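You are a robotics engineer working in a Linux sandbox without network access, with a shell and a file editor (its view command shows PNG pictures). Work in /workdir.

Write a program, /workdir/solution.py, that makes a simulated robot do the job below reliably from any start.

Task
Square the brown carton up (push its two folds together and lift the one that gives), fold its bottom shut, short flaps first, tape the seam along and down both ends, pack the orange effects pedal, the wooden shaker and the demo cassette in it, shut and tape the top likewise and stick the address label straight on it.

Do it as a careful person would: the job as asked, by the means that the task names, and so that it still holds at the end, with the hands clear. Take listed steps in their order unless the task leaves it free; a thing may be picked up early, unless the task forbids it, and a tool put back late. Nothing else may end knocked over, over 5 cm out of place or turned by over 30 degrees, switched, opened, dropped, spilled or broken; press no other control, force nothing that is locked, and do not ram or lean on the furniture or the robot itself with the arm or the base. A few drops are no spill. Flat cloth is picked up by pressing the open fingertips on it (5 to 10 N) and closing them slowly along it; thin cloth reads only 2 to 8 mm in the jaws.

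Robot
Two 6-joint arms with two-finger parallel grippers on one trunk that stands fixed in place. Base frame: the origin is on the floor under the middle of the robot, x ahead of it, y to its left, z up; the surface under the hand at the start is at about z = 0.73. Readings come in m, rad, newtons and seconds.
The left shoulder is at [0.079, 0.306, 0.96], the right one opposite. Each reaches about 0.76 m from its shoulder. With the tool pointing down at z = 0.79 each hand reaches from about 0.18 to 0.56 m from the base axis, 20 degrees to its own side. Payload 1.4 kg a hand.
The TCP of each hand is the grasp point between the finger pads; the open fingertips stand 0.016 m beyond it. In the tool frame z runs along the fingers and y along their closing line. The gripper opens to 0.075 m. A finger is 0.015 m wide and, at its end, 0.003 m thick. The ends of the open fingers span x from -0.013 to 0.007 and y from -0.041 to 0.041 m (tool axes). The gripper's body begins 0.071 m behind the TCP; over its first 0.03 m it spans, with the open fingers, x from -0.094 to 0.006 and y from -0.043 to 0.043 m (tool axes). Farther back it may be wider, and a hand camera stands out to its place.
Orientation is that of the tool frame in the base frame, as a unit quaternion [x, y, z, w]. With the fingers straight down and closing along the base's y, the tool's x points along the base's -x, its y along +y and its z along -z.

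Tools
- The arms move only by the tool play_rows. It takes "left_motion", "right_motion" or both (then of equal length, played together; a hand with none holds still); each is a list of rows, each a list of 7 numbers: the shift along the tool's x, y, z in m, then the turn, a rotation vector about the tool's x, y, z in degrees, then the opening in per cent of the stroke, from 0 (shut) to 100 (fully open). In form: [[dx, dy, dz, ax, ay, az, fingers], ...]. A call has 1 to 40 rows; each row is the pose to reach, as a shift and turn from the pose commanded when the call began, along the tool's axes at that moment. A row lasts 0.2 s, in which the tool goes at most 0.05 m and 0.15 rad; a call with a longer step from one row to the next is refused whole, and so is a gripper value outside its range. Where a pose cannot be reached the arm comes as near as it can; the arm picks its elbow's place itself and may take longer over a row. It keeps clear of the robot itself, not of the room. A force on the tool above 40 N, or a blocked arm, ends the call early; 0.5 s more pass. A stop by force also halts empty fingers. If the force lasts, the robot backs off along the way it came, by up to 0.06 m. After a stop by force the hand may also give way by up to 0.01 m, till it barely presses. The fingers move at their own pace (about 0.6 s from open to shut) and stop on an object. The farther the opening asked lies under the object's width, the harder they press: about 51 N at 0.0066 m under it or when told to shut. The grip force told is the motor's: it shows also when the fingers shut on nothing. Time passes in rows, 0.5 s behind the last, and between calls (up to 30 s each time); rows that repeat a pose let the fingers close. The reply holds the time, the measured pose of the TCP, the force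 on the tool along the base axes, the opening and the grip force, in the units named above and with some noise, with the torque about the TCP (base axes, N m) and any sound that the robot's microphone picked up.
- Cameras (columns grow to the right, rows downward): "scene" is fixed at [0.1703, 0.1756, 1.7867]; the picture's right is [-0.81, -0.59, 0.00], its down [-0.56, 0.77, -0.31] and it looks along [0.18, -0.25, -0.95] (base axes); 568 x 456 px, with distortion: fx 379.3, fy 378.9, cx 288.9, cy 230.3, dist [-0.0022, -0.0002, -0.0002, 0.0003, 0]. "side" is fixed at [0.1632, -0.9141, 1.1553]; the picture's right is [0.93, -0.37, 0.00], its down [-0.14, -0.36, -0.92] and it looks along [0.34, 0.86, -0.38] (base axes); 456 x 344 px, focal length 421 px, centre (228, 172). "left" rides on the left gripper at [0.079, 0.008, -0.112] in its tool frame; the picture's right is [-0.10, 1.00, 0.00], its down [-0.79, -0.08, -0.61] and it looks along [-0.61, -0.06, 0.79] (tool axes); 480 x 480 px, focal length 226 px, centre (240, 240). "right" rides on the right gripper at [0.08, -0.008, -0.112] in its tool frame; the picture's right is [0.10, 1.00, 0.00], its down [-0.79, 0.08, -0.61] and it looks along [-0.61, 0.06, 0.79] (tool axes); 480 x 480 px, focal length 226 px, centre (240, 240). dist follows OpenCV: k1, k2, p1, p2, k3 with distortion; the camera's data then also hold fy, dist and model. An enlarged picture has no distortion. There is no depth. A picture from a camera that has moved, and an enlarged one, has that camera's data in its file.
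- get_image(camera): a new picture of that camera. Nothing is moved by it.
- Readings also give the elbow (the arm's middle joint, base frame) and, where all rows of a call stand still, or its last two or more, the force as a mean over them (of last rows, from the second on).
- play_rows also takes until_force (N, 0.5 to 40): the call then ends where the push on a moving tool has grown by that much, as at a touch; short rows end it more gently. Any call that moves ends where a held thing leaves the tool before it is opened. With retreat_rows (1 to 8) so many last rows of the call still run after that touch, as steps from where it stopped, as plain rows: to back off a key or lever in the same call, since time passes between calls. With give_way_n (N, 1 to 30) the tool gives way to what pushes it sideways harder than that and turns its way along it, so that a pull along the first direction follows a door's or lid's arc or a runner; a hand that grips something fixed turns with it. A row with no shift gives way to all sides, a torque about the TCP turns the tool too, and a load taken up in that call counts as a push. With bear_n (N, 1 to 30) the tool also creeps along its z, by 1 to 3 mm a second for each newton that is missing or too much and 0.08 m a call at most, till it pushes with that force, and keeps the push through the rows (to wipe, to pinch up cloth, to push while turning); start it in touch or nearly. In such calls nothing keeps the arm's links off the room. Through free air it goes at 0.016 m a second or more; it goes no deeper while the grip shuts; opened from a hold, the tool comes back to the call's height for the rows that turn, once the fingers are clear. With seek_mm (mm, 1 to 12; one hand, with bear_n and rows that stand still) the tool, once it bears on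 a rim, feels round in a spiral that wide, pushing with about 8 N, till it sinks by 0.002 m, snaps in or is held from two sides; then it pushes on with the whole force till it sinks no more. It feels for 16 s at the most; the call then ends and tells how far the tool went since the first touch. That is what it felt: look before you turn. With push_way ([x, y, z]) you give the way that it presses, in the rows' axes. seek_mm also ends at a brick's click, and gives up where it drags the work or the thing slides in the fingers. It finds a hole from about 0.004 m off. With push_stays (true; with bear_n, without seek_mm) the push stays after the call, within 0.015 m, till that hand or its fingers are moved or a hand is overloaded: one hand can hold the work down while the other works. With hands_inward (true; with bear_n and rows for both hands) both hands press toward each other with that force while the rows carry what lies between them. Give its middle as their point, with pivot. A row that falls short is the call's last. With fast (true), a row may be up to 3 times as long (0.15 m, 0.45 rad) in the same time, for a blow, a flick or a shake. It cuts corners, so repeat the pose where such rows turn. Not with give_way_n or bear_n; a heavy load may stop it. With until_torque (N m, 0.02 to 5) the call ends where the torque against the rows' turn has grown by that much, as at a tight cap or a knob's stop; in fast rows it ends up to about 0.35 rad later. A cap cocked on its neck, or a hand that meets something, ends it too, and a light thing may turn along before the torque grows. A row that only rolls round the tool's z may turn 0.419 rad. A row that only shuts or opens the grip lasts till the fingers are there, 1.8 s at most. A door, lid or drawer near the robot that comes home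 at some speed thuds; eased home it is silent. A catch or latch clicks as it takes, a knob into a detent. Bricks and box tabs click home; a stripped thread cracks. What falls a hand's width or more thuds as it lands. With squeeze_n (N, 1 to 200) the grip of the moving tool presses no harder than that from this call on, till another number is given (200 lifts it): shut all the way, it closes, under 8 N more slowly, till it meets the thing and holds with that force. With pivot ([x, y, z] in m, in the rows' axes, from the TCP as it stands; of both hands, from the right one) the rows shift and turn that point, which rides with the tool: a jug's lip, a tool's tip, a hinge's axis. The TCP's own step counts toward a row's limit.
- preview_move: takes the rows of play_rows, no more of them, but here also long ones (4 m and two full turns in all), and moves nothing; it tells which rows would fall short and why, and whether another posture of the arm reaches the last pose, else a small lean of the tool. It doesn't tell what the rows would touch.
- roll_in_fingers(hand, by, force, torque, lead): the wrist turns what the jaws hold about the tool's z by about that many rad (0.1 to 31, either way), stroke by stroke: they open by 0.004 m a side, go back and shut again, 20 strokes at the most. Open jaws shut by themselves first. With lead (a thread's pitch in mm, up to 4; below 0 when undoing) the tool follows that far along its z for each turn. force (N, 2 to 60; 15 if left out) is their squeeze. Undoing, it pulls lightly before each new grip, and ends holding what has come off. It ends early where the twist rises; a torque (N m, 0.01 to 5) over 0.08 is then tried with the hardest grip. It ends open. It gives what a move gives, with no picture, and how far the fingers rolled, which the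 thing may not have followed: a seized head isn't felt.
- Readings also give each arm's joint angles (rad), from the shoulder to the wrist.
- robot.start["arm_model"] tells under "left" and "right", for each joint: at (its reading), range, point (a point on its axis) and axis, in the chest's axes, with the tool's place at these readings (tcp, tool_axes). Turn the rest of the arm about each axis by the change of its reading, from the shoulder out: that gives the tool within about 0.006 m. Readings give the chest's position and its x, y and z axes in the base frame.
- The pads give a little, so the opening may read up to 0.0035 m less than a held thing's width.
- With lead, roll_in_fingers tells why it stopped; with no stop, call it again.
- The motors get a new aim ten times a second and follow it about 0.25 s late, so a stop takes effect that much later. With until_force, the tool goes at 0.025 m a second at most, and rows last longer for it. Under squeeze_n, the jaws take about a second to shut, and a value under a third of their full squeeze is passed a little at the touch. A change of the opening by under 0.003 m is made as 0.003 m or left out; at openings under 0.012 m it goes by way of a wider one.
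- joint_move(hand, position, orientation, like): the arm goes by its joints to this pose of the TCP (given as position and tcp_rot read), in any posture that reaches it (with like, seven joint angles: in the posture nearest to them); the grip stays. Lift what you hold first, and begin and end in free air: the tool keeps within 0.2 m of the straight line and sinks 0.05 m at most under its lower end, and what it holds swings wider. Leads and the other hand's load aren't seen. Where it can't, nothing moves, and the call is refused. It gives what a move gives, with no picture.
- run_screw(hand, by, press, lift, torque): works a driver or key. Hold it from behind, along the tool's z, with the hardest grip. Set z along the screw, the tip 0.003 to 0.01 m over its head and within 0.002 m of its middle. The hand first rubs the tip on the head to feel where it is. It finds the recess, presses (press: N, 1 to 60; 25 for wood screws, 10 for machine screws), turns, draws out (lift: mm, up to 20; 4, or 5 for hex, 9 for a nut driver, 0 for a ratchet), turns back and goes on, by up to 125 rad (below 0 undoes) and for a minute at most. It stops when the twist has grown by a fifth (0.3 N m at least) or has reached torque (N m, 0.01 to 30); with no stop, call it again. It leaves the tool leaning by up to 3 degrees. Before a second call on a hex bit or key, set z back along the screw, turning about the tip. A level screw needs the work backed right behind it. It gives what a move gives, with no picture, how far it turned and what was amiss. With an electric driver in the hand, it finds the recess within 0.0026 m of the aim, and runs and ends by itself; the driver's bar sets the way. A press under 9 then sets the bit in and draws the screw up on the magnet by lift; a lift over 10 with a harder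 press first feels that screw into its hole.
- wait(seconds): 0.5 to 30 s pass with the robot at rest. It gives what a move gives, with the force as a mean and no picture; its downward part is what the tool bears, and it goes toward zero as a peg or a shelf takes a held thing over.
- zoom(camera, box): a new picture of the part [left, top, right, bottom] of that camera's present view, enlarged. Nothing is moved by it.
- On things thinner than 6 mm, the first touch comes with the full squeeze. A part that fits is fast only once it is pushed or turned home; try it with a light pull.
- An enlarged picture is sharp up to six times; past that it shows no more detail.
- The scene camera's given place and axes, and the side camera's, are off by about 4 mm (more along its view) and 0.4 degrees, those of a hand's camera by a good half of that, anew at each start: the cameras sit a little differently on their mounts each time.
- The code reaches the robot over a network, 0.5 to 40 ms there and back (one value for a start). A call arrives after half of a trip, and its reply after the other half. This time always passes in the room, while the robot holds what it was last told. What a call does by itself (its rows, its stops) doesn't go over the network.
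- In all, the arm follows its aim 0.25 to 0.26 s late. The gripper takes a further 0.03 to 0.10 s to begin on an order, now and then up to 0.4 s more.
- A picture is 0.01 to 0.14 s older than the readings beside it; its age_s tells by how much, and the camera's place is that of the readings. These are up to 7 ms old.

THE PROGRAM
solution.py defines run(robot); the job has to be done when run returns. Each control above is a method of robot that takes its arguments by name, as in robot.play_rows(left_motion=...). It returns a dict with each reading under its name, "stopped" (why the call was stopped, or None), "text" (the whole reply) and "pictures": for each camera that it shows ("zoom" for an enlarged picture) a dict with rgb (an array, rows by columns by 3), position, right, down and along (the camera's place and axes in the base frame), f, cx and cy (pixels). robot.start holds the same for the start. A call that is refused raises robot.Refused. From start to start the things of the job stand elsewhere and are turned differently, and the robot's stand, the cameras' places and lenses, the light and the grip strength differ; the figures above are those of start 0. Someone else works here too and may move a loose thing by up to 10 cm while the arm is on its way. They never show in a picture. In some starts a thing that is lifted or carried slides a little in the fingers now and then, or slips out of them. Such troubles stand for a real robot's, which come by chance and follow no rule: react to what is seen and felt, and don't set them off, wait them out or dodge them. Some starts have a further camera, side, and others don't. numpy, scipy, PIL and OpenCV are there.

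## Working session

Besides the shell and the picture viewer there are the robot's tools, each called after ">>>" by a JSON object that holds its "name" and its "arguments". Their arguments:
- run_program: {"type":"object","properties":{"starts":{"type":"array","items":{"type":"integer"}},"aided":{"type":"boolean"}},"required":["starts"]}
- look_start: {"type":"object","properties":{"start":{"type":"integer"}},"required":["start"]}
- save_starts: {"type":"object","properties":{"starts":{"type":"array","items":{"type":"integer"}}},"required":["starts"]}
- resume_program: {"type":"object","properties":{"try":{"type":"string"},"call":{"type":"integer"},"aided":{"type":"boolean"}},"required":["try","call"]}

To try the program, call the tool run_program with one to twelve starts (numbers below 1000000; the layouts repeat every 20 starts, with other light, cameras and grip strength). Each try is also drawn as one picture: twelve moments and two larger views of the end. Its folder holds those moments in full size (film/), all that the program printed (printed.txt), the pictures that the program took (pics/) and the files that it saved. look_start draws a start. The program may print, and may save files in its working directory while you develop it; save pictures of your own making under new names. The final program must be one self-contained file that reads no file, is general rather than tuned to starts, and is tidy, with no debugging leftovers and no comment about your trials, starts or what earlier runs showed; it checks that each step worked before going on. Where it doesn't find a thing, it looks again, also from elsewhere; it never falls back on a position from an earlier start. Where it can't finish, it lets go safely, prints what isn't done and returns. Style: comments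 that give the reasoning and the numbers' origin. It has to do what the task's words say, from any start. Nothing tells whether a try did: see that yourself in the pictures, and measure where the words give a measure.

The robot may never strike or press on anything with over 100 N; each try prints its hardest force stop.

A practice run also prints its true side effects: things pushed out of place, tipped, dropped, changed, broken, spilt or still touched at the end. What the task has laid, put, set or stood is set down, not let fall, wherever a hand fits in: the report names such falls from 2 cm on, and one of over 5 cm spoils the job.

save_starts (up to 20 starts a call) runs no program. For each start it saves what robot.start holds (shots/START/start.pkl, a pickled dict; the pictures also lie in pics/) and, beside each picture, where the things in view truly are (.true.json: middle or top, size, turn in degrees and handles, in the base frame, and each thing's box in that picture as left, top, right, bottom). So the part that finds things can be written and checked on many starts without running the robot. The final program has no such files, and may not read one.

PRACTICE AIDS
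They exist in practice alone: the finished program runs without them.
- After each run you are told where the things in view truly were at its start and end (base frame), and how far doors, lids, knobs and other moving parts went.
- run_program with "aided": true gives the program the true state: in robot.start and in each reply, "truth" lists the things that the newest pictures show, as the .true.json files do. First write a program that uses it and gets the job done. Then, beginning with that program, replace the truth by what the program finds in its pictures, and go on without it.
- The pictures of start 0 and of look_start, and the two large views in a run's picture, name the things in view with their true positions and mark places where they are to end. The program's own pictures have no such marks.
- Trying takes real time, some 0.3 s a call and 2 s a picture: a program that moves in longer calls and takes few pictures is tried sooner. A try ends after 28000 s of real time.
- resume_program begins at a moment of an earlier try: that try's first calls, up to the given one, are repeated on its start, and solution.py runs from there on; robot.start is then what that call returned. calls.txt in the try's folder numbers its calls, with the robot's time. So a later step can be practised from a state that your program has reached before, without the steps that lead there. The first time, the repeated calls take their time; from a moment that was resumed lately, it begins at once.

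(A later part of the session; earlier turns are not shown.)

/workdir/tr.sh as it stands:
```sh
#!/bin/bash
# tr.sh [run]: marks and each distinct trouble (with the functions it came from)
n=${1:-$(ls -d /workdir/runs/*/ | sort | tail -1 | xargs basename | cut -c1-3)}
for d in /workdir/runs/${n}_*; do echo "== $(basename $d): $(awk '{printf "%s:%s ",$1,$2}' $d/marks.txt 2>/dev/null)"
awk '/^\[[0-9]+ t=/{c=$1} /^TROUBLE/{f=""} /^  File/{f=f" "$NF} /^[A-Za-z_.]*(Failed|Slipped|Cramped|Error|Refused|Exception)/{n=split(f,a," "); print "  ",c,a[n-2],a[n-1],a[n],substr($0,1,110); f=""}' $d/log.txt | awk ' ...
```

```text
truly, at the end (base frame, m): brown carton middle [0.499, -0.063, 0.782], turned -51.0 degrees; orange effects pedal middle [0.451, -0.157, 0.757], turned 132.0 degrees; brown carton inside top [0.439, -0.111, 0.738], turned -51.0 degrees; wooden shaker middle [0.416, -0.103, 0.754], turned -50.0 degrees; demo cassette middle [0.444, -0.121, 0.768], turned -141.0 degrees; address label middle [0.646, 0.128, 0.805], turned -152.0 degrees; brown carton back top flap middle [0.403, -0.142, 0.857], turned to 50.8 degrees (shut 90.0, open 0.0); brown carton back wall middle [0.38, -0.161, 0.782], turned to 90.8 degrees (shut 90.0, open 0.0); brown carton right top flap middle [0.482, -0.166, 0.831], turned to 87.6 degrees (shut 90.0, open 0.0); red tape gun middle [0.355, -0.415, 0.759], turned -76.0 degrees; brown carton left top flap middle [0.396, -0.058, 0.826], turned to 94.3 degrees (shut 90.0, open 0.0); brown carton front top flap middle [0.476, -0.081, 0.858], turned to 48.7 degrees (shut 90.0, open 0.0); brown carton right wall middle [0.506, -0.195, 0.782], turned to 89.2 degrees (shut 90.0, open 0.0); brown carton back bottom flap middle [0.41, -0.137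, 0.732], turned to 90.0 degrees (shut 90.0, open 0.0); brown carton left wall middle [0.372, -0.029, 0.782], turned to 89.2 degrees (shut 90.0, open 0.0); brown carton left bottom flap middle [0.397, -0.058, 0.735], turned to 89.7 degrees (shut 90.0, open 0.0)
truly, parts that move: brown carton back bottom flap turns from 90 (shut) to 0 (open) degrees: 0 at the start, -5.1 to 90.3 on the way, 90 at the end; brown carton back wall turns from 90 (shut) to 0 (open) degrees: 178 at the start, 45 to 178 on the way, 90.8 at the end; brown carton left bottom flap turns from 90 (shut) to 0 (open) degrees: 0 at the start, 0 to 169 on the way, 89.7 at the end; brown carton back top flap turns from 90 (shut) to 0 (open) degrees: 0 at the start, -2.6 to 90.4 on the way, 50.8 at the end; brown carton front bottom flap turns from 90 (shut) to 0 (open) degrees: 0 at the start, -1.5 to 90.4 on the way, 90 at the end; brown carton left wall turns from 90 (shut) to 0 (open) degrees: 2 at the start, 2 to 135 on the way, 89.2 at the end; brown carton front top flap turns from 90 (shut) to 0 (open) degrees: 0 at the start, -0.7 to 90.3 on the way, 48.7 at the end; brown carton left top flap turns from 90 (shut) to 0 (open) degrees: 0 at the start, 0 to 167.1 on the way, 94.3 at the end
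The cassette has slipped out of the hand.

start 53: the program ran to its end; ended at 1556 s after 943 calls; force stops 0; side effects: pk shaker was dropped, not set down; wooden shaker was let fall 14 cm into its place; picture: runs/119_start53/film.png
truly, at the start (base frame, m): brown carton middle [0.274, -0.117, 0.732], turned -71.0 degrees; orange effects pedal middle [0.52, -0.047, 0.749], turned -163.0 degrees; brown carton inside top [0.231, -0.131, 0.808], turned -71.0 degrees; wooden shaker middle [0.259, 0.141, 0.748], turned 177.0 degrees; demo cassette middle [0.518, -0.237, 0.765], turned -68.0 degrees; address label middle [0.455, 0.132, 0.805], turned -78.0 degrees; brown carton back wall middle [0.322, -0.258, 0.741], turned to 178.0 degrees (shut 90.0, open 0.0); brown carton back bottom flap middle [0.238, -0.287, 0.741], turned to 0.0 degrees (shut 90.0, open 0.0); brown carton right wall middle [0.332, -0.287, 0.734], turned to 2.0 degrees (shut 90.0, open 0.0); brown carton right bottom flap middle [0.252, -0.314, 0.734], turned to -0.0 degrees (shut 90.0, open 0.0); brown carton back top flap middle [0.406, -0.23, 0.741], turned to 0.0 degrees (shut 90.0, open 0.0); brown carton right top flap middle [0.412, -0.259, 0.734], turned to -0.0 degrees (shut 90.0, open 0.0); brown carton left top flap middle [0.344, -0.061, 0.738], turned to 0.0 degrees (shut 90.0, open 0.0); brown carton left wall middle [0.264, -0.088, 0.738], turned to 2.0 degrees (shut 90.0, open 0.0); brown carton front bottom flap middle [0.19, -0.145, 0.732], turned to 0.0 degrees (shut 90.0, open 0.0); brown carton front top flap middle [0.358, -0.088, 0.732], turned to 0.0 degrees (shut 90.0, open 0.0)
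truly, at the end (base frame, m): brown carton middle [0.49, -0.153, 0.782], turned -54.0 degrees; orange effects pedal middle [0.442, -0.25, 0.757], turned 127.0 degrees; brown carton inside top [0.428, -0.198, 0.738], turned -54.0 degrees; wooden shaker middle [0.311, 0.033, 0.748], turned 162.0 degrees; demo cassette middle [0.421, -0.202, 0.758], turned 37.0 degrees; address label middle [0.455, 0.132, 0.805], turned -78.0 degrees; brown carton back top flap middle [0.391, -0.229, 0.858], turned to 49.5 degrees (shut 90.0, open 0.0); brown carton back wall middle [0.368, -0.246, 0.782], turned to 91.0 degrees (shut 90.0, open 0.0); woofer ring middle [0.265, 0.295, 0.735], turned -90.0 degrees; woofer middle [0.265, 0.415, 0.759], turned -90.0 degrees; brown carton right top flap middle [0.469, -0.255, 0.831], turned to 87.7 degrees (shut 90.0, open 0.0); brown carton left top flap middle [0.389, -0.144, 0.826], turned to 95.3 degrees (shut 90.0, open 0.0); brown carton front top flap middle [0.467, -0.17, 0.858], turned to 49.4 degrees (shut 90.0, open 0.0); grey baffle middle [0.44, 0.288, 0.741], turned 0.0 degrees; brown carton right wall middle [0.492, -0.286, 0.782], turned to 89.0 degrees (shut 90.0, open 0.0); plywood frame middle [0.44, 0.435, 0.742], turned 0.0 degrees
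truly, parts that move: brown carton back wall turns from 90 (shut) to 0 (open) degrees: 178 at the start, 45 to 178 on the way, 91 at the end; brown carton back bottom flap turns from 90 (shut) to 0 (open) degrees: 0 at the start, -2.5 to 90.3 on the way, 90 at the end; brown carton right wall turns from 90 (shut) to 0 (open) degrees: 2 at the start, 2 to 135 on the way, 89 at the end; brown carton right bottom flap turns from 90 (shut) to 0 (open) degrees: -0 at the start, -0 to 135.6 on the way, 89.7 at the end; brown carton back top flap turns from 90 (shut) to 0 (open) degrees: 0 at the start, -3 to 90.4 on the way, 49.5 at the end; brown carton right top flap turns from 90 (shut) to 0 (open) degrees: -0 at the start, -0 to 133.3 on the way, 87.7 at the end; brown carton left top flap turns from 90 (shut) to 0 (open) degrees: 0 at the start, 0 to 172 on the way, 95.3 at the end; brown carton left wall turns from 90 (shut) to 0 (open) degrees: 2 at the start, 2 to 135 on the way, 89 at the end
The shaker has slipped out of the hand.
The cassette has slipped out of the hand.

start 74: the program ran to its end; ended at 1011 s after 623 calls; force stops 0; side effects: none; picture: runs/119_start74/film.png
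truly, at the start (base frame, m): orange effects pedal middle [0.265, -0.007, 0.749], turned -65.0 degrees; brown carton inside top [0.285, -0.19, 0.808], turned -80.0 degrees; wooden shaker middle [0.383, 0.045, 0.748], turned 15.0 degrees; demo cassette middle [0.527, -0.177, 0.765], turned -92.0 degrees; address label middle [0.479, 0.037, 0.805], turned -77.0 degrees; woofer middle [0.265, 0.365, 0.759], turned -90.0 degrees; brass thumb nut middle [0.3, 0.463, 0.737], turned -90.0 degrees; brass thumb nut middle [0.245, 0.463, 0.737], turned -90.0 degrees; plywood frame middle [0.44, 0.385, 0.742], turned 0.0 degrees; brown carton back wall middle [0.354, -0.33, 0.741], turned to 178.0 degrees (shut 90.0, open 0.0); woofer ring middle [0.265, 0.245, 0.735], turned -90.0 degrees; brown carton back bottom flap middle [0.267, -0.345, 0.741], turned to 0.0 degrees (shut 90.0, open 0.0); brown carton right wall middle [0.359, -0.36, 0.734], turned to 2.0 degrees (shut 90.0, open 0.0); brown carton right bottom flap middle [0.276, -0.374, 0.734], turned to -0.0 degrees (shut 90.0, open 0.0); brown carton back top flap middle [0.442, -0.315, 0.741], turned to 0.0 degrees (shut 90.0, open 0.0); speaker back panel middle [0.42, 0.565, 0.788], turned -90.0 degrees
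truly, at the end (base frame, m): brown carton middle [0.46, -0.187, 0.782], turned -62.0 degrees; orange effects pedal middle [0.401, -0.272, 0.757], turned -63.0 degrees; brown carton inside top [0.392, -0.222, 0.738], turned -62.0 degrees; wooden shaker middle [0.368, -0.211, 0.754], turned 119.0 degrees; demo cassette middle [0.388, -0.23, 0.778], turned -152.0 degrees; address label middle [0.479, 0.037, 0.805], turned -77.0 degrees; brown carton back top flap middle [0.35, -0.245, 0.858], turned to 49.7 degrees (shut 90.0, open 0.0); brown carton right top flap middle [0.424, -0.283, 0.831], turned to 87.0 degrees (shut 90.0, open 0.0); brown carton back wall middle [0.324, -0.258, 0.782], turned to 90.2 degrees (shut 90.0, open 0.0); brown carton front top flap middle [0.434, -0.2, 0.857], turned to 51.1 degrees (shut 90.0, open 0.0); brown carton right wall middle [0.442, -0.317, 0.782], turned to 89.8 degrees (shut 90.0, open 0.0); brown carton left top flap middle [0.36, -0.162, 0.826], turned to 94.2 degrees (shut 90.0, open 0.0); woofer middle [0.265, 0.365, 0.759], turned -90.0 degrees; brown carton back bottom flap middle [0.358, -0.241, 0.732], turned to 90.0 degrees (shut 90.0, open 0.0); woofer ring middle [0.265, 0.245, 0.735], turned -90.0 degrees; brown carton right bottom flap middle [0.424, -0.283, 0.735], turned to 89.7 degrees (shut 90.0, open 0.0)
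truly, parts that move: brown carton back wall turns from 90 (shut) to 0 (open) degrees: 178 at the start, 45 to 178 on the way, 90.2 at the end; brown carton back bottom flap turns from 90 (shut) to 0 (open) degrees: 0 at the start, -5.6 to 90.3 on the way, 90 at the end; brown carton right wall turns from 90 (shut) to 0 (open) degrees: 2 at the start, 2 to 135 on the way, 89.8 at the end; brown carton right bottom flap turns from 90 (shut) to 0 (open) degrees: -0 at the start, -0 to 131.8 on the way, 89.7 at the end; brown carton back top flap turns from 90 (shut) to 0 (open) degrees: 0 at the start, -3.7 to 90.3 on the way, 49.7 at the end; brown carton front bottom flap turns from 90 (shut) to 0 (open) degrees: 0 at the start, 0 to 90.3 on the way, 90 at the end; brown carton left wall turns from 90 (shut) to 0 (open) degrees: 2 at the start, 2 to 135 on the way, 89.8 at the end; brown carton left bottom flap turns from 90 (shut) to 0 (open) degrees: 0 at the start, 0 to 165.5 on the way, 89.7 at the end
The effects pedal has slipped out of the hand.
The cassette has slipped out of the hand.

start 56: the program ran to its end; ended at 767 s after 323 calls; force stops 0; side effects: none; picture: runs/119_start56/film.png
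truly, at the start (base frame, m): brown carton middle [0.292, -0.272, 0.732], turned -58.0 degrees; orange effects pedal middle [0.363, 0.024, 0.749], turned 142.0 degrees; brown carton inside top [0.254, -0.296, 0.808], turned -58.0 degrees; wooden shaker middle [0.2, 0.025, 0.748], turned 0.0 degrees; demo cassette middle [0.511, -0.192, 0.765], turned -98.0 degrees; address label middle [0.468, -0.037, 0.805], turned -97.0 degrees; woofer middle [0.265, 0.315, 0.759], turned -90.0 degrees; brown carton left bottom flap middle [0.204, -0.291, 0.738], turned to 0.0 degrees (shut 90.0, open 0.0); brown carton left wall middle [0.276, -0.247, 0.738], turned to 2.0 degrees (shut 90.0, open 0.0); brass thumb nut middle [0.3, 0.413, 0.737], turned -90.0 degrees; brown carton front bottom flap middle [0.216, -0.319, 0.732], turned to 0.0 degrees (shut 90.0, open 0.0); brass thumb nut middle [0.245, 0.413, 0.737], turned -90.0 degrees; plywood frame middle [0.44, 0.335, 0.742], turned 0.0 degrees; brown carton left top flap middle [0.349, -0.202, 0.738], turned to 0.0 degrees (shut 90.0, open 0.0); brown carton front top flap middle [0.368, -0.226, 0.732], turned to 0.0 degrees (shut 90.0, open 0.0); brown carton back wall middle [0.371, -0.4, 0.741], turned to 178.0 degrees (shut 90.0, open 0.0)
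truly, at the end (base frame, m): brown carton middle [0.381, -0.255, 0.732], turned -53.0 degrees; orange effects pedal middle [0.383, 0.016, 0.749], turned 46.0 degrees; brown carton inside top [0.345, -0.282, 0.808], turned -53.0 degrees; wooden shaker middle [0.2, 0.025, 0.748], turned 0.0 degrees; demo cassette middle [0.279, 0.122, 0.765], turned 150.0 degrees; address label middle [0.468, -0.037, 0.805], turned -97.0 degrees; brown carton right top flap middle [0.515, -0.291, 0.808], turned to -0.0 degrees (shut 90.0, open 0.0); brown carton right wall middle [0.447, -0.342, 0.809], turned to 88.3 degrees (shut 90.0, open 0.0); brown carton back top flap middle [0.454, -0.205, 0.885], turned to 1.3 degrees (shut 90.0, open 0.0); brown carton back wall middle [0.384, -0.258, 0.885], turned to 91.7 degrees (shut 90.0, open 0.0); brown carton right bottom flap middle [0.379, -0.393, 0.808], turned to -0.0 degrees (shut 90.0, open 0.0); brown carton back bottom flap middle [0.313, -0.312, 0.885], turned to 0.2 degrees (shut 90.0, open 0.0); leaflet middle [0.674, -0.433, 0.863], turned -91.0 degrees; brown carton front top flap middle [0.452, -0.201, 0.732], turned to 1.1 degrees (shut 90.0, open 0.0); brown carton left top flap middle [0.386, -0.121, 0.809], turned to 0.8 degrees (shut 90.0, open 0.0); brown carton left wall middle [0.318, -0.171, 0.809], turned to 88.3 degrees (shut 90.0, open 0.0)
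truly, parts that move: brown carton left bottom flap turns from 90 (shut) to 0 (open) degrees: 0 at the start, 0 to 12.3 on the way, 1.2 at the end; brown carton left wall turns from 90 (shut) to 0 (open) degrees: 2 at the start, 2 to 135 on the way, 88.3 at the end; brown carton front bottom flap turns from 90 (shut) to 0 (open) degrees: 0 at the start, 0 to 0.1 on the way, 0 at the end; brown carton left top flap turns from 90 (shut) to 0 (open) degrees: 0 at the start, 0 to 11 on the way, 0.8 at the end; brown carton front top flap turns from 90 (shut) to 0 (open) degrees: 0 at the start, 0 to 2.9 on the way, 1.1 at the end; brown carton back wall turns from 90 (shut) to 0 (open) degrees: 178 at the start, 45 to 178 on the way, 91.7 at the end; brown carton back bottom flap turns from 90 (shut) to 0 (open) degrees: 0 at the start, 0 to 0.2 on the way, 0.2 at the end; brown carton right bottom flap turns from 90 (shut) to 0 (open) degrees: -0 at the start, -0 to -0 on the way, -0 at the end
Trouble at 271 s: there is no room for the hands.
Trouble at 300 s: there is no room for the hands.
Trouble at 322 s: there is no room for the hands.
Trouble at 767 s: the carton does not open.

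start 79: the program ran to its end; ended at 1282 s after 744 calls; force stops 0; side effects: none; picture: runs/119_start79/film.png
truly, at the start (base frame, m): brown carton middle [0.399, -0.097, 0.732], turned -94.0 degrees; orange effects pedal middle [0.338, 0.073, 0.749], turned -87.0 degrees; brown carton inside top [0.354, -0.094, 0.808], turned -94.0 degrees; wooden shaker middle [0.393, 0.157, 0.748], turned 61.0 degrees; demo cassette middle [0.596, -0.097, 0.765], turned -84.0 degrees; address label middle [0.523, 0.14, 0.805], turned -98.0 degrees; brown carton left bottom flap middle [0.316, -0.06, 0.738], turned to 0.0 degrees (shut 90.0, open 0.0); brown carton front bottom flap middle [0.31, -0.09, 0.732], turned to 0.0 degrees (shut 90.0, open 0.0); brown carton back bottom flap middle [0.299, -0.24, 0.741], turned to 0.0 degrees (shut 90.0, open 0.0); brown carton left wall middle [0.401, -0.067, 0.738], turned to 2.0 degrees (shut 90.0, open 0.0); brown carton back wall middle [0.387, -0.246, 0.741], turned to 178.0 degrees (shut 90.0, open 0.0); brown carton right bottom flap middle [0.3, -0.27, 0.734], turned to -0.0 degrees (shut 90.0, open 0.0); brown carton right wall middle [0.385, -0.277, 0.734], turned to 2.0 degrees (shut 90.0, open 0.0); brown carton left top flap middle [0.486, -0.073, 0.738], turned to 0.0 degrees (shut 90.0, open 0.0); brown carton front top flap middle [0.487, -0.104, 0.732], turned to 0.0 degrees (shut 90.0, open 0.0); brown carton back top flap middle [0.476, -0.253, 0.741], turned to 0.0 degrees (shut 90.0, open 0.0)
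truly, at the end (base frame, m): brown carton middle [0.488, -0.164, 0.782], turned -56.0 degrees; orange effects pedal middle [0.435, -0.25, 0.757], turned 126.0 degrees; brown carton inside top [0.424, -0.206, 0.738], turned -56.0 degrees; wooden shaker middle [0.388, -0.041, 0.748], turned -44.0 degrees; demo cassette middle [0.427, -0.22, 0.768], turned -145.0 degrees; address label middle [0.523, 0.14, 0.805], turned -98.0 degrees; brown carton back top flap middle [0.384, -0.233, 0.858], turned to 49.3 degrees (shut 90.0, open 0.0); brown carton right top flap middle [0.462, -0.264, 0.831], turned to 87.0 degrees (shut 90.0, open 0.0); brown carton front top flap middle [0.464, -0.18, 0.858], turned to 49.8 degrees (shut 90.0, open 0.0); brown carton back wall middle [0.36, -0.249, 0.782], turned to 90.2 degrees (shut 90.0, open 0.0); brown carton left top flap middle [0.386, -0.149, 0.825], turned to 95.7 degrees (shut 90.0, open 0.0); brown carton right wall middle [0.483, -0.296, 0.782], turned to 89.8 degrees (shut 90.0, open 0.0); woofer ring middle [0.315, 0.345, 0.735], turned -90.0 degrees; brown carton left wall middle [0.365, -0.117, 0.782], turned to 89.8 degrees (shut 90.0, open 0.0); brown carton back bottom flap middle [0.392, -0.228, 0.732], turned to 90.0 degrees (shut 90.0, open 0.0); red tape gun middle [0.391, -0.431, 0.759], turned -16.0 degrees
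truly, parts that move: brown carton left bottom flap turns from 90 (shut) to 0 (open) degrees: 0 at the start, 0 to 171.3 on the way, 94.3 at the end; brown carton front bottom flap turns from 90 (shut) to 0 (open) degrees: 0 at the start, -0.9 to 90.5 on the way, 90 at the end; brown carton back bottom flap turns from 90 (shut) to 0 (open) degrees: 0 at the start, -6.3 to 90.3 on the way, 90 at the end; brown carton left wall turns from 90 (shut) to 0 (open) degrees: 2 at the start, 2 to 135 on the way, 89.8 at the end; brown carton back wall turns from 90 (shut) to 0 (open) degrees: 178 at the start, 45 to 178 on the way, 90.2 at the end; brown carton right bottom flap turns from 90 (shut) to 0 (open) degrees: -0 at the start, -0 to 136.8 on the way, 89.7 at the end; brown carton right wall turns from 90 (shut) to 0 (open) degrees: 2 at the start, 2 to 135 on the way, 89.8 at the end; brown carton left top flap turns from 90 (shut) to 0 (open) degrees: 0 at the start, 0 to 169.5 on the way, 95.7 at the end
Trouble at 188 s: there is no room for the hands.
Trouble at 314 s: there is no room for the hands.
The effects pedal has slipped out of the hand.
The effects pedal has slipped out of the hand.
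The shaker has slipped out of the hand.
The cassette has slipped out of the hand.
```

```bash
cd /workdir && for d in runs/119_*; do echo "== $d"; grep -a "DROP\|^fell\|inside?\|stances\|straddle\|draw near\|^inside\|inward" $d/log.txt | cut -c1-170 | grep -v "inward.* 0.0 "; done; ./tr.sh 119 6 | grep -v "^==.*close2:[0-9]* $" | cut -c1-200
```

```text
== runs/119_start100
inward effects pedal 0.16 0.08 -22.5
DROP effects pedal [ 0.452 -0.155  0.978]
fell orange effects pedal [ 0.478 -0.145  0.749] 88.0 0
inside? effects pedal scene 0.0
inside? effects pedal right 0.0
inward effects pedal 0.01 0.04 -90.0
inward shaker 0.06 0.12 -90.0
DROP cassette [ 0.59  -0.251  0.876]
fell demo cassette [ 0.662 -0.21   0.738] -91.0 90
inside? cassette scene 0.0
inside? cassette right 0.0
stances True [0.54 0.83]
draw near cassette right 2.47 [ 0.6633 -0.2116 88.9222] [-0.1  0.  -0. ] [ 0.41 -0.   -0.91]
straddle 0 [-1.  1. -2.] [0.4 0.4 0.7]
inside  pedal [ 45. -10.  27.] -2 0 shaker [-26.  -5.  25.] -1 10 ssette [ 5. -1. 53.] 89 88
== runs/119_start101
DROP effects pedal [ 0.528 -0.102  1.018]
fell orange effects pedal [ 0.573 -0.047  0.749] 10.0 0
inside? effects pedal scene 0.0
inside? effects pedal right 0.0
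inward shaker 0.13 0.04 -45.0
stances False [0.93 0.54]
draw near cassette right 1.14 [ 0.6366 -0.1349 75.5952] [-0.04  0.   -0.  ] [ 0.56 -0.49 -0.67]
stances True [0.58 0.9 ]
straddle 0 [4. 5. 4.] [-0.5  0.   0.6]
straddle 0 [-1.  3. 11.] [-0.4  0.2  6.2]
straddle 0.004 [-4. -0. -4.] [-1.1 -0.4  1.5]
DROP cassette [ 0.349 -0.064  0.965]
fell demo cassette [ 0.327 -0.058  0.738] 148.0 90
inside? cassette scene 0.0
inside? cassette right 0.0
stances True [0.   0.92]
straddle 0 [ 2. -1. -3.] [-2.  -0.9  4.5]
straddle 0 [-2.  2. -2.] [0.  0.5 0.4]
inward cassette 0.07 0.04 -22.5
inside  pedal [43. -9. 27.] 1 0 shaker [-27.  -5.  25.] 2 10 ssette [ 1. -3. 54.] -88 92
== runs/119_start105
inward effects pedal 0.16 0.08 -67.5
inward shaker 0.07 0.08 -90.0
DROP shaker [ 0.354 -0.02   0.962]
fell wooden shaker [ 0.413 -0.025  0.748] 53.0 90
inside? shaker scene 13.5
DROP cassette [ 0.62  -0.125  0.868]
fell demo cassette [ 0.673 -0.107  0.738] -102.0 90
inside? cassette scene 0.0
inside? cassette right 0.0
stances True [0.   0.84]
draw near cassette right 1.85 [ 0.6734 -0.1078 77.5954] [-0.061  0.035 -0.   ] [ 0.38  0.45 -0.81]
draw near cassette right 2.28 [ 0.6187 -0.0725 78.784 ] [-0.05   0.087 -0.   ] [ 0.35  0.2  -0.91]
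stances True [0.53 0.9 ]
straddle 0 [12. 10. 18.] [-0.7  0.6  4.2]
straddle 0.004 [-1.  1.  1.] [-1.6 -1.5  1.4]
straddle 0 [ 5. -2. 14.] [-1.5  1.5  6.3]
straddle 0.004 [ 8. -2. 14.] [-1.   0.6  5.9]
straddle -0.004 [-2. -3. -2.] [-1.2  1.5  1.7]
straddle 0 [-1.  1. -4.] [ 0.  -0.1  0.4]
inside  pedal [ 42. -15.  27.] 3 0 shaker [-173.   73.   18.] 86 90 ssette [-3. -3. 30.] -88 124
== runs/119_start107
inward effects pedal 0.27 0.08 0.0
DROP effects pedal [ 0.451 -0.14   0.996]
fell orange effects pedal [ 0.503 -0.071  0.749] -63.0 0
inside? effects pedal scene 0.0
inside? effects pedal right 0.0
inward shaker 0.18 0.12 -67.5
DROP cassette [ 0.487 -0.264  1.012]
fell demo cassette [ 0.604 -0.277  0.738] -85.0 90
inside? cassette scene 0.0
inside? cassette right 0.8
stances True [0.67 0.78]
draw near cassette right 2.52 [ 0.6036 -0.2792 94.8193] [-0.05   0.087 -0.   ] [ 0.35 -0.2  -0.91]
straddle 0 [ 3. -0. -2.] [-0.1 -0.2  0.8]
inside  pedal [ 44. -12.  27.] 0 0 shaker [-26.  -8.  24.] -1 9 ssette [ 2. -7. 53.] 90 88
== runs/119_start109
DROP effects pedal [ 0.446 -0.225  0.975]
fell orange effects pedal [ 0.605 -0.087  0.75 ] -144.0 90
inside? effects pedal scene 0.0
inside? effects pedal right 0.0
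inward shaker 0.09 0.12 -90.0
DROP cassette [ 0.481 -0.257  1.018]
fell demo cassette [ 0.591 -0.26   0.738] -149.0 90
inside? cassette scene 0.0
inside? cassette right 0.1
stances False [0.91 0.  ]
straddle 0 [ 9.  1. 14.] [-2.3 -1.3  5.6]
straddle 0.004 [ 8.  4. 14.] [-2.4 -0.4  4.6]
straddle -0.004 [ 3. -2. -1.] [-1.4 -0.1  0.7]
straddle 0 [3. 2. 1.] [0.1 0.3 0. ]
inside  pedal [ 45. -15.  27.] -1 90 shaker [-25.  -4.  25.] -1 10 ssette [  3. -11.  54.] 89 87
== runs/119_start53
stances False [0.   0.61]
inward shaker 0.24 0.08 -45.0
DROP shaker [0.291 0.005 0.901]
fell wooden shaker [0.311 0.033 0.748] 162.0 0
inside? shaker scene 0.3
inside? shaker right 322.7
inward cassette 0.39 0.12 22.5
DROP cassette [ 0.452 -0.371  0.994]
fell demo cassette [ 0.537 -0.3    0.738] 35.0 90
inside? cassette scene 0.0
inside? cassette right 0.0
stances True [0.   0.81]
straddle 0 [ 1.  1. -5.] [0.2 1.3 0.5]
inside  pedal [ 44. -14.  27.] 1 0 shaker [-184.   83.   18.] 33 0 ssette [-2. -2. 30.] -89 123
== runs/119_start56
== runs/119_start72
inward effects pedal 0.17 0.08 22.5
DROP cassette [ 0.425 -0.314  0.872]
fell demo cassette [ 0.472 -0.321  0.765] 179.0 0
inside? cassette scene 0.0
inside? cassette right 0.0
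stances False [0.  0.7]
inside  pedal [ 38. -18.  27.] 3 0 shaker [-31. -10.  25.] -1 10 ssette [ 6. -1. 39.] 90 0
== runs/119_start74
inward effects pedal 0.09 0.04 -67.5
DROP effects pedal [ 0.346 -0.033  0.98 ]
fell orange effects pedal [ 0.289 -0.029  0.749] -44.0 0
inside? effects pedal scene 0.0
inside? effects pedal right 0.0
inward effects pedal 0.09 0.04 -67.5
inward shaker 0.1 0.04 -45.0
DROP cassette [ 0.426 -0.473  0.919]
fell demo cassette [ 0.471 -0.474  0.738] -123.0 90
inside? cassette scene 0.0
inside? cassette right 0.0
stances True [0.   0.93]
straddle 0 [ 1.  1. -5.] [-0.5  1.4 -0.3]
inside  pedal [ 44. -15.  27.] -1 0 shaker [-27. -14.  24.] -2 9 ssette [ 2. -7. 48.] 90 96
== runs/119_start79
inward effects pedal 0.16 0.08 -67.5
inside? effects pedal scene 0.0
inside? effects pedal right 0.0
inward effects pedal 0.26 0.08 -22.5
DROP effects pedal [ 0.361 -0.056  0.945]
fell orange effects pedal [ 0.392 -0.025  0.749] 140.0 0
inside? effects pedal scene 0.0
inside? effects pedal right 0.0
inward effects pedal 0.18 0.08 22.5
inward shaker 0.09 0.12 -90.0
inside? shaker scene 146.7
DROP cassette [ 0.282 -0.092  0.844]
fell demo cassette [ 0.293 -0.054  0.765] -110.0 0
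inside? cassette scene 0.0
inside? cassette right 0.0
stances False [0.  0.9]
stances False [0.   0.78]
inward cassette 0.05 0.04 0.0
inside  pedal [ 36. -15.  27.] 1 0 shaker [-163.   59.   18.] 12 0 ssette [ 3. -5. 39.] 89 0
   [481 fetch lay_ready shift a_base.Cramped: the cassette can't be moved
   [323 fetch lay_ready shift a_base.Failed: the tape gun could not be moved
== 119_start56: survey:76 
   [144 square spread arrange a_base.Cramped: there is no room for the hands
   [150 attempt lay_out arrange a_base.Cramped: there is no room for the hands
   [322 attempt <lambda> square a_base.Failed: the carton does not open
   [123 stand stand_up arrange a_base.Cramped: there is no room for the hands
   [188 fold plan_fold arrange a_base.Cramped: there is no room for the hands
```

```bash
cd /workdir; cat src/o_pack.py
```

```text
from n_turn import *


def stowing(frame, along, height, lean):
    """The right hand in or over the open carton, with its camera over the near flap."""
    return frame * by_tip(xyz(along, STOW_TIP[1] + 0.0005 * (STOW_LEAN - lean), height), xyz(0, -sin(lean), -cos(lean)), vec(0, -1, 0))


class Packer(Turner):
    """Packs the three things."""

    def pack(self, thing):
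        for _ in range(4):
            if thing.frame is None:
                if self.shows_inside(thing):
                    return
                self.find_again(thing)
            self.uncover(thing)
            self.fetch(thing)
            try:
                return self.stow(thing)
            except Slipped:
                print(f"The {thing.name} has slipped out of the hand.")
                self.move({"right": [self.width("right") + 0.009]})
                self.let_go("right", None)
        raise Failed(f"the {thing.name} keeps slipping out of the hand")

    def shows_inside(self, thing):
        """Whether a patch of a thing's own colour, 3 square cm or more, shows in the open carton: from afar or from above."""
        carton = self.carton
        self.park("right", self.obstacles(), WORK_AREA)
        self.track()
        mouth = carton.frame(CUBE * (LONG, SHORT, 0) + 2 * carton.blocks[0].half[2] * UP)
        for camera in ("scene", "right"):
            if camera == "right":
                self.face(camera, carton.frame(0, 0, 0.02), UP)
            picture = self.look(camera, mouth if camera == "scene" else None)
            view, own = picture.view, ndimage.binary_opening(picture.evidence(thing.colours[0]) > 0.3, iterations=2)
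            area = covered(view, own, [mouth]) * (np.linalg.norm(view.pose.p - carton.frame.p) / view.f[0]) ** 2
            log("inside?", thing.name, camera, round(area * 1e4, 1))  #D
            if area > 3e-4:
                return True
        return False

    def uncover(self, thing):
        """Clear the way to a thing that neither hand can get at: of loose things, and then of the carton."""
        ways = [("right", uses(thing), 1.0)] + [(hand, grasps(thing), 0.0) for hand in HANDS]
        others = [other for other in self.loose() if other is not thing]

        def best_way(*but):
            found = [(score, hand, pose) for hand, choices, _ in ways for score, _, pose in self.ways_to_take(hand, thing, choices, *but)]
            return max(found, key=lambda way: way[0], default=(-9, None, None))

        for _ in range(2):
            if best_way()[0] > 0:
                return
            self.find(thing)
        # Only these two can bear a finger on top: the pedal has its switch there, and a standing cassette would fall.
        for _ in range(3 * (thing.name == "shaker" or thing.fallen)):
            if best_way(self.carton, *others)[0] > 0 or not self.draw_near(thing):
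                break
        if best_way()[0] > 0:
            return
        past_carton, ideal = best_way(*others), best_way(self.carton, *others)
        if ideal[1] is None:
            raise Cramped(f"the {thing.name} is out of both hands' reach")
        enough = min(0, ideal[0] - 0.3)
        room = [Cloud("arms", self.taking_room(thing, *(past_carton if past_carton[0] > enough else ideal)[1:]))]
        for other in others:
            if not self.put_aside(other, room + self.zone):
                self.put_aside(other, room)
        if best_way()[0] <= enough:
            self.draw_off(thing, ways)

    def draw_near(self, thing):
        """Press on a thing with the fingertips and slide it toward where it can be taken. False if that can't be done."""
        far, way = grid((0.04, 0.07, 0.1), np.arange(0, 360, 30))
        shifts = far[:, None] * heading(way)
        free = np.all([self.has_room(thing, thing.frame.moved(share * shifts)) for share in (0.3, 0.65, 1)], 0)
        shifts = shifts[free & (self.ground.depth(thing.frame.p + shifts) > 0.04)]
        if not len(shifts):
            return False
        frames = thing.frame.moved(shifts)
        worth = np.minimum(self.handiness(thing, frames, grasps(thing)), 0.6) - 3 * np.linalg.norm(frames.p - vec(0.38, -0.1, BENCH), axis=1)
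        # A thing that hangs over the bench's front edge is pressed on where it can't tip.
        _, half_width, half_height = thing.blocks[0].half
        inward = np.clip(0.04 - self.ground.depth(thing.frame.p), 0, half_width - 0.015)
        poses, plans = tipped(thing.frame.p + vec(inward, 0, 2 * half_height), orientations(60, 12, 12)), []
        for hand, k in itertools.product(HANDS, np.argsort(-worth)[:4]):
            stations = [(hand, poses.moved(shift), 0.0, []) for shift in (0.04 * UP, shifts[k])] + [(hand, poses, 0.0, thing.solid())]
            ease = self.rate(stations, self.obstacles(thing)[1:])
            merit = np.where(ease > 0.05 + self.least_ease, comfort(ease) - poses.R[:, 2, 2] + worth[k], -9)
            plans.append((merit.max(), hand, poses[int(merit.argmax())], shifts[k]))
        merit, hand, pose, shift = max(plans, key=lambda plan: plan[0])
        log("draw near", thing.name, hand, round(merit, 2), place_of(thing.frame), np.round(shift, 3), np.round(pose.R[:, 2], 2))  #D
        if merit == -9:
            return False
        self.make_way(hand, Pose.stack([pose, pose.moved(shift)]))
        self.reach(hand, pose.moved(0.04 * UP), 0.0)
        self.settle(hand, pose.moved(0.012 * UP))
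        push = 4.0 * (0.35 * unit(shift) - UP)  # N; the pads hold with more than their load, the bench with 0.3 of it
        self.move({hand: [pose, self.pressing(hand, pose, -4.0 * UP)] + [self.pressing(hand, pose.moved(share * shift), push) for share in (0, 0.5, 1)]},
                  speed=0.04, hold=2)
        self.lift_off(hand)
        thing.frame = thing.frame.moved(shift)
        self.park(hand, self.obstacles(), np.vstack(thing.shape()))
        self.find(thing)
        return True

    def taking_room(self, thing, hand, pose):
        return self.arm_at(hand, Pose.stack([pose, pose * Pose(-0.06 * UP)]), self.opening_for(thing))

    def draw_off(self, thing, ways):
        """Slide the carton off a thing, to where the right hand can still pack it."""
        carton = self.carton
        frames = flat_pose(*grid(np.arange(0.28, 0.5, 0.02), np.arange(-0.46, 0.05, 0.03), np.arange(-110, -35, 10)))
        frames = frames[self.ground.depth(frames(self.footprint().corners()[::2] * 0.8)).min(-1) > 0]
        frames = frames[clearance(placed(carton.blocks[0].balls(0.025), frames), self.obstacles(carton)[1:] + self.trunk) > 0.01]
        stations = [("right", stowing(frames, stowage(thing)[0], height, lean), 0.03, []) for height, lean in ((STOW_TIP[2], STOW_LEAN), (0.26, -30))]
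        packable, best = self.rate(stations, self.obstacles(carton, thing)[1:]), np.full(len(frames.p), -9.0)
        for hand, choices, bonus in ways:
            for score, _, pose in self.ways_to_take(hand, thing, choices, carton)[:8]:
                gap = clearance(placed(self.taking_room(thing, hand, pose), frames.inv()), carton.blocks)
                best = np.maximum(best, np.minimum(score, gap / 0.02 - 0.3) + bonus * (gap > 0.015))
        worth = best + comfort(np.minimum(packable, 0.5)) + self.nearness(carton, frames) - carton.frame.gap(frames)[1] / 2
        order = np.argsort(-worth)[:24]
        log("uncover", np.round(worth[order[0]], 2), np.round(best[order[0]], 2), np.round(packable[order[0]], 2))  #D
        self.zone, self.site = [], []
        self.drag(frames[order], worth[order])

    def stow(self, thing):
        """Lower what the right hand holds into the carton."""
        for _ in range(3):
            way = self.hold_over(thing)
            if self.confirm("right", self.carton):
                break
        try:
            # The cassette has under a centimetre to spare on either side, which a neighbour may have taken up.
            for aside in (0, 0.008, -0.008):
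                down = [pose.moved(aside * self.carton.frame.R[:, 0]) for pose in way[4 if aside else 1:]]
                if self.lower(down):
                    break
            else:
                raise Failed(f"the {thing.name} does not go down into the carton")
        except Failed:
            self.move({"right": [pose for pose in way[::-1] if pose.p[2] > self.pose("right").p[2]]}, speed=0.1)
            raise
        log("release", np.round(1000 * self.carton.frame.inv()(self.tip("right"))), self.force("right"), self.width("right"))  #D
        self.move({"right": [self.width("right") + 0.009]}, hold=3)
        self.let_go("right", None)
        self.glide({"right": down[::-1] + way[:-len(down)][::-1]}, speed=0.1)

    def lower(self, way):
        """Take the right hand down to the carton's floor. False, and up again, if what it holds comes to rest before."""
        for pose in way:
            # The arm's errors are taken out while the thing still hangs free; once it touches, it would drag the carton along.
            error = np.clip(self.cmd["right"].p - self.pose("right").p, -0.012, 0.012)
            stopped = self.move({"right": pose.moved(error)}, speed=0.07, hold=1)
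            self.check_hold("right")
            high = self.pose("right").p[2] - pose.p[2]
            log("lower", round(1000 * high), self.force("right"))  #D
            if stopped or high > 0.008 and pose.p[2] < BENCH + 0.11:
                self.glide({"right": pose.moved((max(high, 0) + 0.015) * UP)}, speed=0.07, hold=1)
                return False
        for _ in range(2):
            high = self.tip("right")[2] - BENCH - STOW_TIP[2]
            if high > 0.001:
                self.move({"right": self.cmd["right"].moved(-min(high, 0.008) * UP)}, speed=0.04, hold=1)
        self.check_hold("right")
        return True

    def carry_inward(self, thing):
        """Before a thing is lifted over the flaps, take it away from the bench's edge: what falls that far bounces by 0.15 m."""
        now, tool = self.cmd["right"], self.held["right"][1]
        if now.p[2] > BENCH + 0.13:
            return
        far, way, angle = grid((0.04, 0.08, 0.12), np.arange(-90, 91, 22.5), (0, -25, 25))
        lines = [Pose(now.p + share * far[:, None] * heading(way) + 0.01 * UP, turn(UP, share * angle) @ now.R) for share in (0.3, 0.65, 1)]
        ease = np.min([self.ease("right", poses, self.obstacles()[1:] + [self.other("right")]) for poses in lines], 0)
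        ease = np.minimum(ease, self.ease("right", lines[-1].moved(0.12 * UP), self.obstacles()))

        def worth(poses):
            middle = thing.middle(poses * tool.inv())
            return 3 * np.minimum(self.ground.depth(middle), 0.22) - np.linalg.norm(middle - self.carton.frame.p, axis=-1)

        gain = np.where(ease > 0.55, worth(lines[-1]) - worth(now) - 0.5 * far - np.abs(angle) / 2000, 0)
        log("inward", thing.name, np.round(gain.max(), 2), far[gain.argmax()], way[gain.argmax()])  #D
        if gain.max() > 0.05:
            self.glide({"right": self.bearing_load("right", lines[-1][int(gain.argmax())])}, speed=0.12)

    def hold_over(self, thing):
        """Bring a thing over its place in the carton; returns the tool's way down from there."""
        carton, along = self.carton, stowage(thing)[0]
        # High up the wrist can't hold the tool upright, so it leans away from the robot there.
        leans = np.arange(-5, -41, -5)
        hanging = placed(self.load["right"], stowing(Pose(), 0, 0, leans))
        heights = carton.blocks[0].half[2] * 2 + 0.015 - (hanging[..., 2] - hanging[..., 3]).min(-1)
        ease = self.ease("right", stowing(carton.frame, along, heights, leans), self.obstacles(carton))
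        k = int((np.minimum(ease, 0.6) + leans / 200).argmax())
        way = [stowing(carton.frame, along, height, np.interp(height, (0.1, heights[k]), (STOW_LEAN, leans[k])))
               for height in [*np.linspace(heights[k], 0.102, 5), 0.076, STOW_TIP[2] + 0.008]]
        log("stow", thing.name, leans[k], round(heights[k], 3), np.round(ease[k], 2), np.round(self.arm["right"].solve(Pose.stack(way))[1], 2))  #D
        self.make_way("right", Pose.stack(way))
        self.carry_inward(thing)
        self.travel("right", self.bearing_load("right", way[0]), self.obstacles(), speed=0.15)
        self.check_hold("right")
        return way
```

```bash
cd /workdir; grep -n "def find_again" -A75 src/*.py | cut -d- -f3- | cut -c1-190 | head -130; grep -n "def possible" -A32 src/*.py | cut -c1-200
```

```text
src/h_survey.py:113:    def find_again(self, thing):
        """Find a thing that may have fallen over. From one side the cassette's stances can look alike; from above they don't."""
        if thing.name == "cassette":
            if not self.search(thing, self.obstacles()):
                thing.reshape(not thing.fallen)
                self.find(thing)
            hand = HANDS[int(thing.frame.p[1] < -0.05)]
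            self.face(hand, thing.middle(), UP)
            picture, others = self.look(hand), [hull for other in self.on_bench(thing) for hull in other.shape()]
            supposed, matches = thing.fallen, []
            for fallen in (not supposed, supposed):
                thing.reshape(fallen)
                matches.append(max([match for _, match in thing.candidates(picture, self.possible(thing), others)], default=0))
            log("stances", supposed, np.round(matches, 2))  #D
            if matches[0] > matches[1] + 0.05:
                thing.reshape(not supposed)
        self.find(thing)

    def track(self, *stances):
        """Look where the carton has got to. If it isn't as expected, it may also be in one of these other stances."""
        carton = self.carton
        others = [hull for other in self.on_bench(carton) for hull in other.shape()]

        def close_look():
            self.clear_view(np.vstack([np.vstack(carton.shape())[::3], carton.middle()]), self.obstacles())
            return self.look("scene", np.vstack([around(corner, 0.04) for corner in carton.solid()[0].corners()]))

        if carton.track(close_look(), others) > 0.93:
            return
        self.clear_view(WORK_AREA, self.obstacles())
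        wide = self.look("scene", around(carton.middle(), 0.38))
        guesses = [(carton.track(wide, others), copy.copy(carton))]
        guesses += carton.guesses(wide, (carton.stance,) + stances, self.possible(carton), others)
        rough, likeliest = max(guesses, key=lambda guess: guess[0])
        carton.__dict__.update(likeliest.__dict__)
        close = close_look()
        fits = [(guess.track(close, others), guess) for match, guess in guesses if match > rough - 0.12]
        match, best = max(fits, key=lambda fit: fit[0])
        carton.__dict__.update(best.__dict__)
        if match < 0.82:
            raise Failed("the carton does not lie or stand as it should")

    def survey(self):
        """Calibrate arms and cameras on the flat carton, then find everything."""
        flat = self.carton
        for h in HANDS:
            self.park(h, [UNKNOWN] + self.ground.blocks, WORK_AREA)
        self.move({h: [0.0] for h in HANDS})
        self.ground = Ground(self.look(), [])
        rough = [UNKNOWN] + self.ground.blocks
        for _ in range(3):
            self.find(flat, rough)
            before, shots = flat.frame, []
            for h in HANDS:
                for pose in self.viewpoints(h, flat.middle(), rough, 6):
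                    self.travel(h, pose, rough)
                    self.wait()
                    shots.append((h, self.joints(h), *border_map(self.look(h))))
                self.park(h, rough, WORK_AREA)
            self.find(flat, rough)
            if before.gap(flat.frame)[0] > 0.004:
                continue  # someone has moved it in between
            shots.append(("scene", None, *border_map(self.look("scene", np.vstack(flat.shape())))))
            told = {h: self.read[h].chain(self.arm[h].solve(self.cmd[h])[0])[0] for h in HANDS}
            place, share = self.calibrate(place_of(flat.frame), shots)
            self.cmd = {h: self.correction(h, self.read[h].solve(told[h])[0]) * told[h] for h in HANDS}
            if share > 0.5:
                break
        else:
            raise Failed("the cameras could not be calibrated")
        flat.frame = flat_pose(*place)
        for thing in list(self.things.values())[1:]:
            self.find(thing, rough)
            thing.home = thing.frame
        self.clear_view(WORK_AREA, rough)
        self.ground = Ground(self.look(), [np.vstack([block.corners() for block in thing.solid()]) for thing in self.on_bench()])
src/h_survey.py:47:    def possible(self, thing):
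src/h_survey.py-48-        """A test of whether a thing can be at a point: on the bench, within reach, not in a sign."""
src/h_survey.py-49-        signs = [block for block in self.ground.blocks if block.name == "sign"]
src/h_survey.py-50-
src/h_survey.py-51-        def test(point):
src/h_survey.py-52-            near = point[1] < 0.35 and min(np.linalg.norm(point - arm.base) for arm in self.arm.values()) < 0.78
src/h_survey.py-53-            return near and self.ground.depth(point) > thing.least_depth and clearance(sized(point, 0)[None], signs) > 0
src/h_survey.py-54-
src/h_survey.py-55-        return test
src/h_survey.py-56-
src/h_survey.py-57-    def in_sight(self, points):
src/h_survey.py-58-        """Whether points are inside the scene camera's picture."""
src/h_survey.py-59-        view = self.expected("scene")
src/h_survey.py-60-        pixels = view.pixel(points)
src/h_survey.py-61-        return ((pixels > 0) & (pixels < view.size)).all(-1)
src/h_survey.py-62-
src/h_survey.py-63-    def search(self, thing, obstacles):
src/h_survey.py-64-        """Find a thing with the scene camera: where it was, where its colour shows, and then all over the bench."""
src/h_survey.py-65-        others = [hull for other in self.on_bench(thing) for hull in other.shape()]
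src/h_survey.py-66-        radius = 0.07 + np.ptp(np.vstack(thing.hulls), axis=0).max() / 2
src/h_survey.py-67-
src/h_survey.py-68-        def spots():
src/h_survey.py-69-            if thing.frame is not None:
src/h_survey.py-70-                self.clear_view(np.vstack(thing.shape()), obstacles)
src/h_survey.py-71-                yield thing.middle()
src/h_survey.py-72-            self.clear_view(WORK_AREA, obstacles)
src/h_survey.py-73-            yield from thing.hints(self.look(), self.possible(thing), others)[:10]
src/h_survey.py-74-            yield from (vec(x, y, BENCH) for x in (0.22, 0.37, 0.52, 0.67) for y in np.arange(-0.55, 0.3, 0.16))
src/h_survey.py-75-
src/h_survey.py-76-        for spot in spots():
src/h_survey.py-77-            found = thing.candidates(self.look("scene", around(spot, radius)), self.possible(thing), others)
src/h_survey.py-78-            if found:
src/h_survey.py-79-                close = self.look("scene", np.vstack(thing.shape(flat_pose(*found[0][0]))))
```

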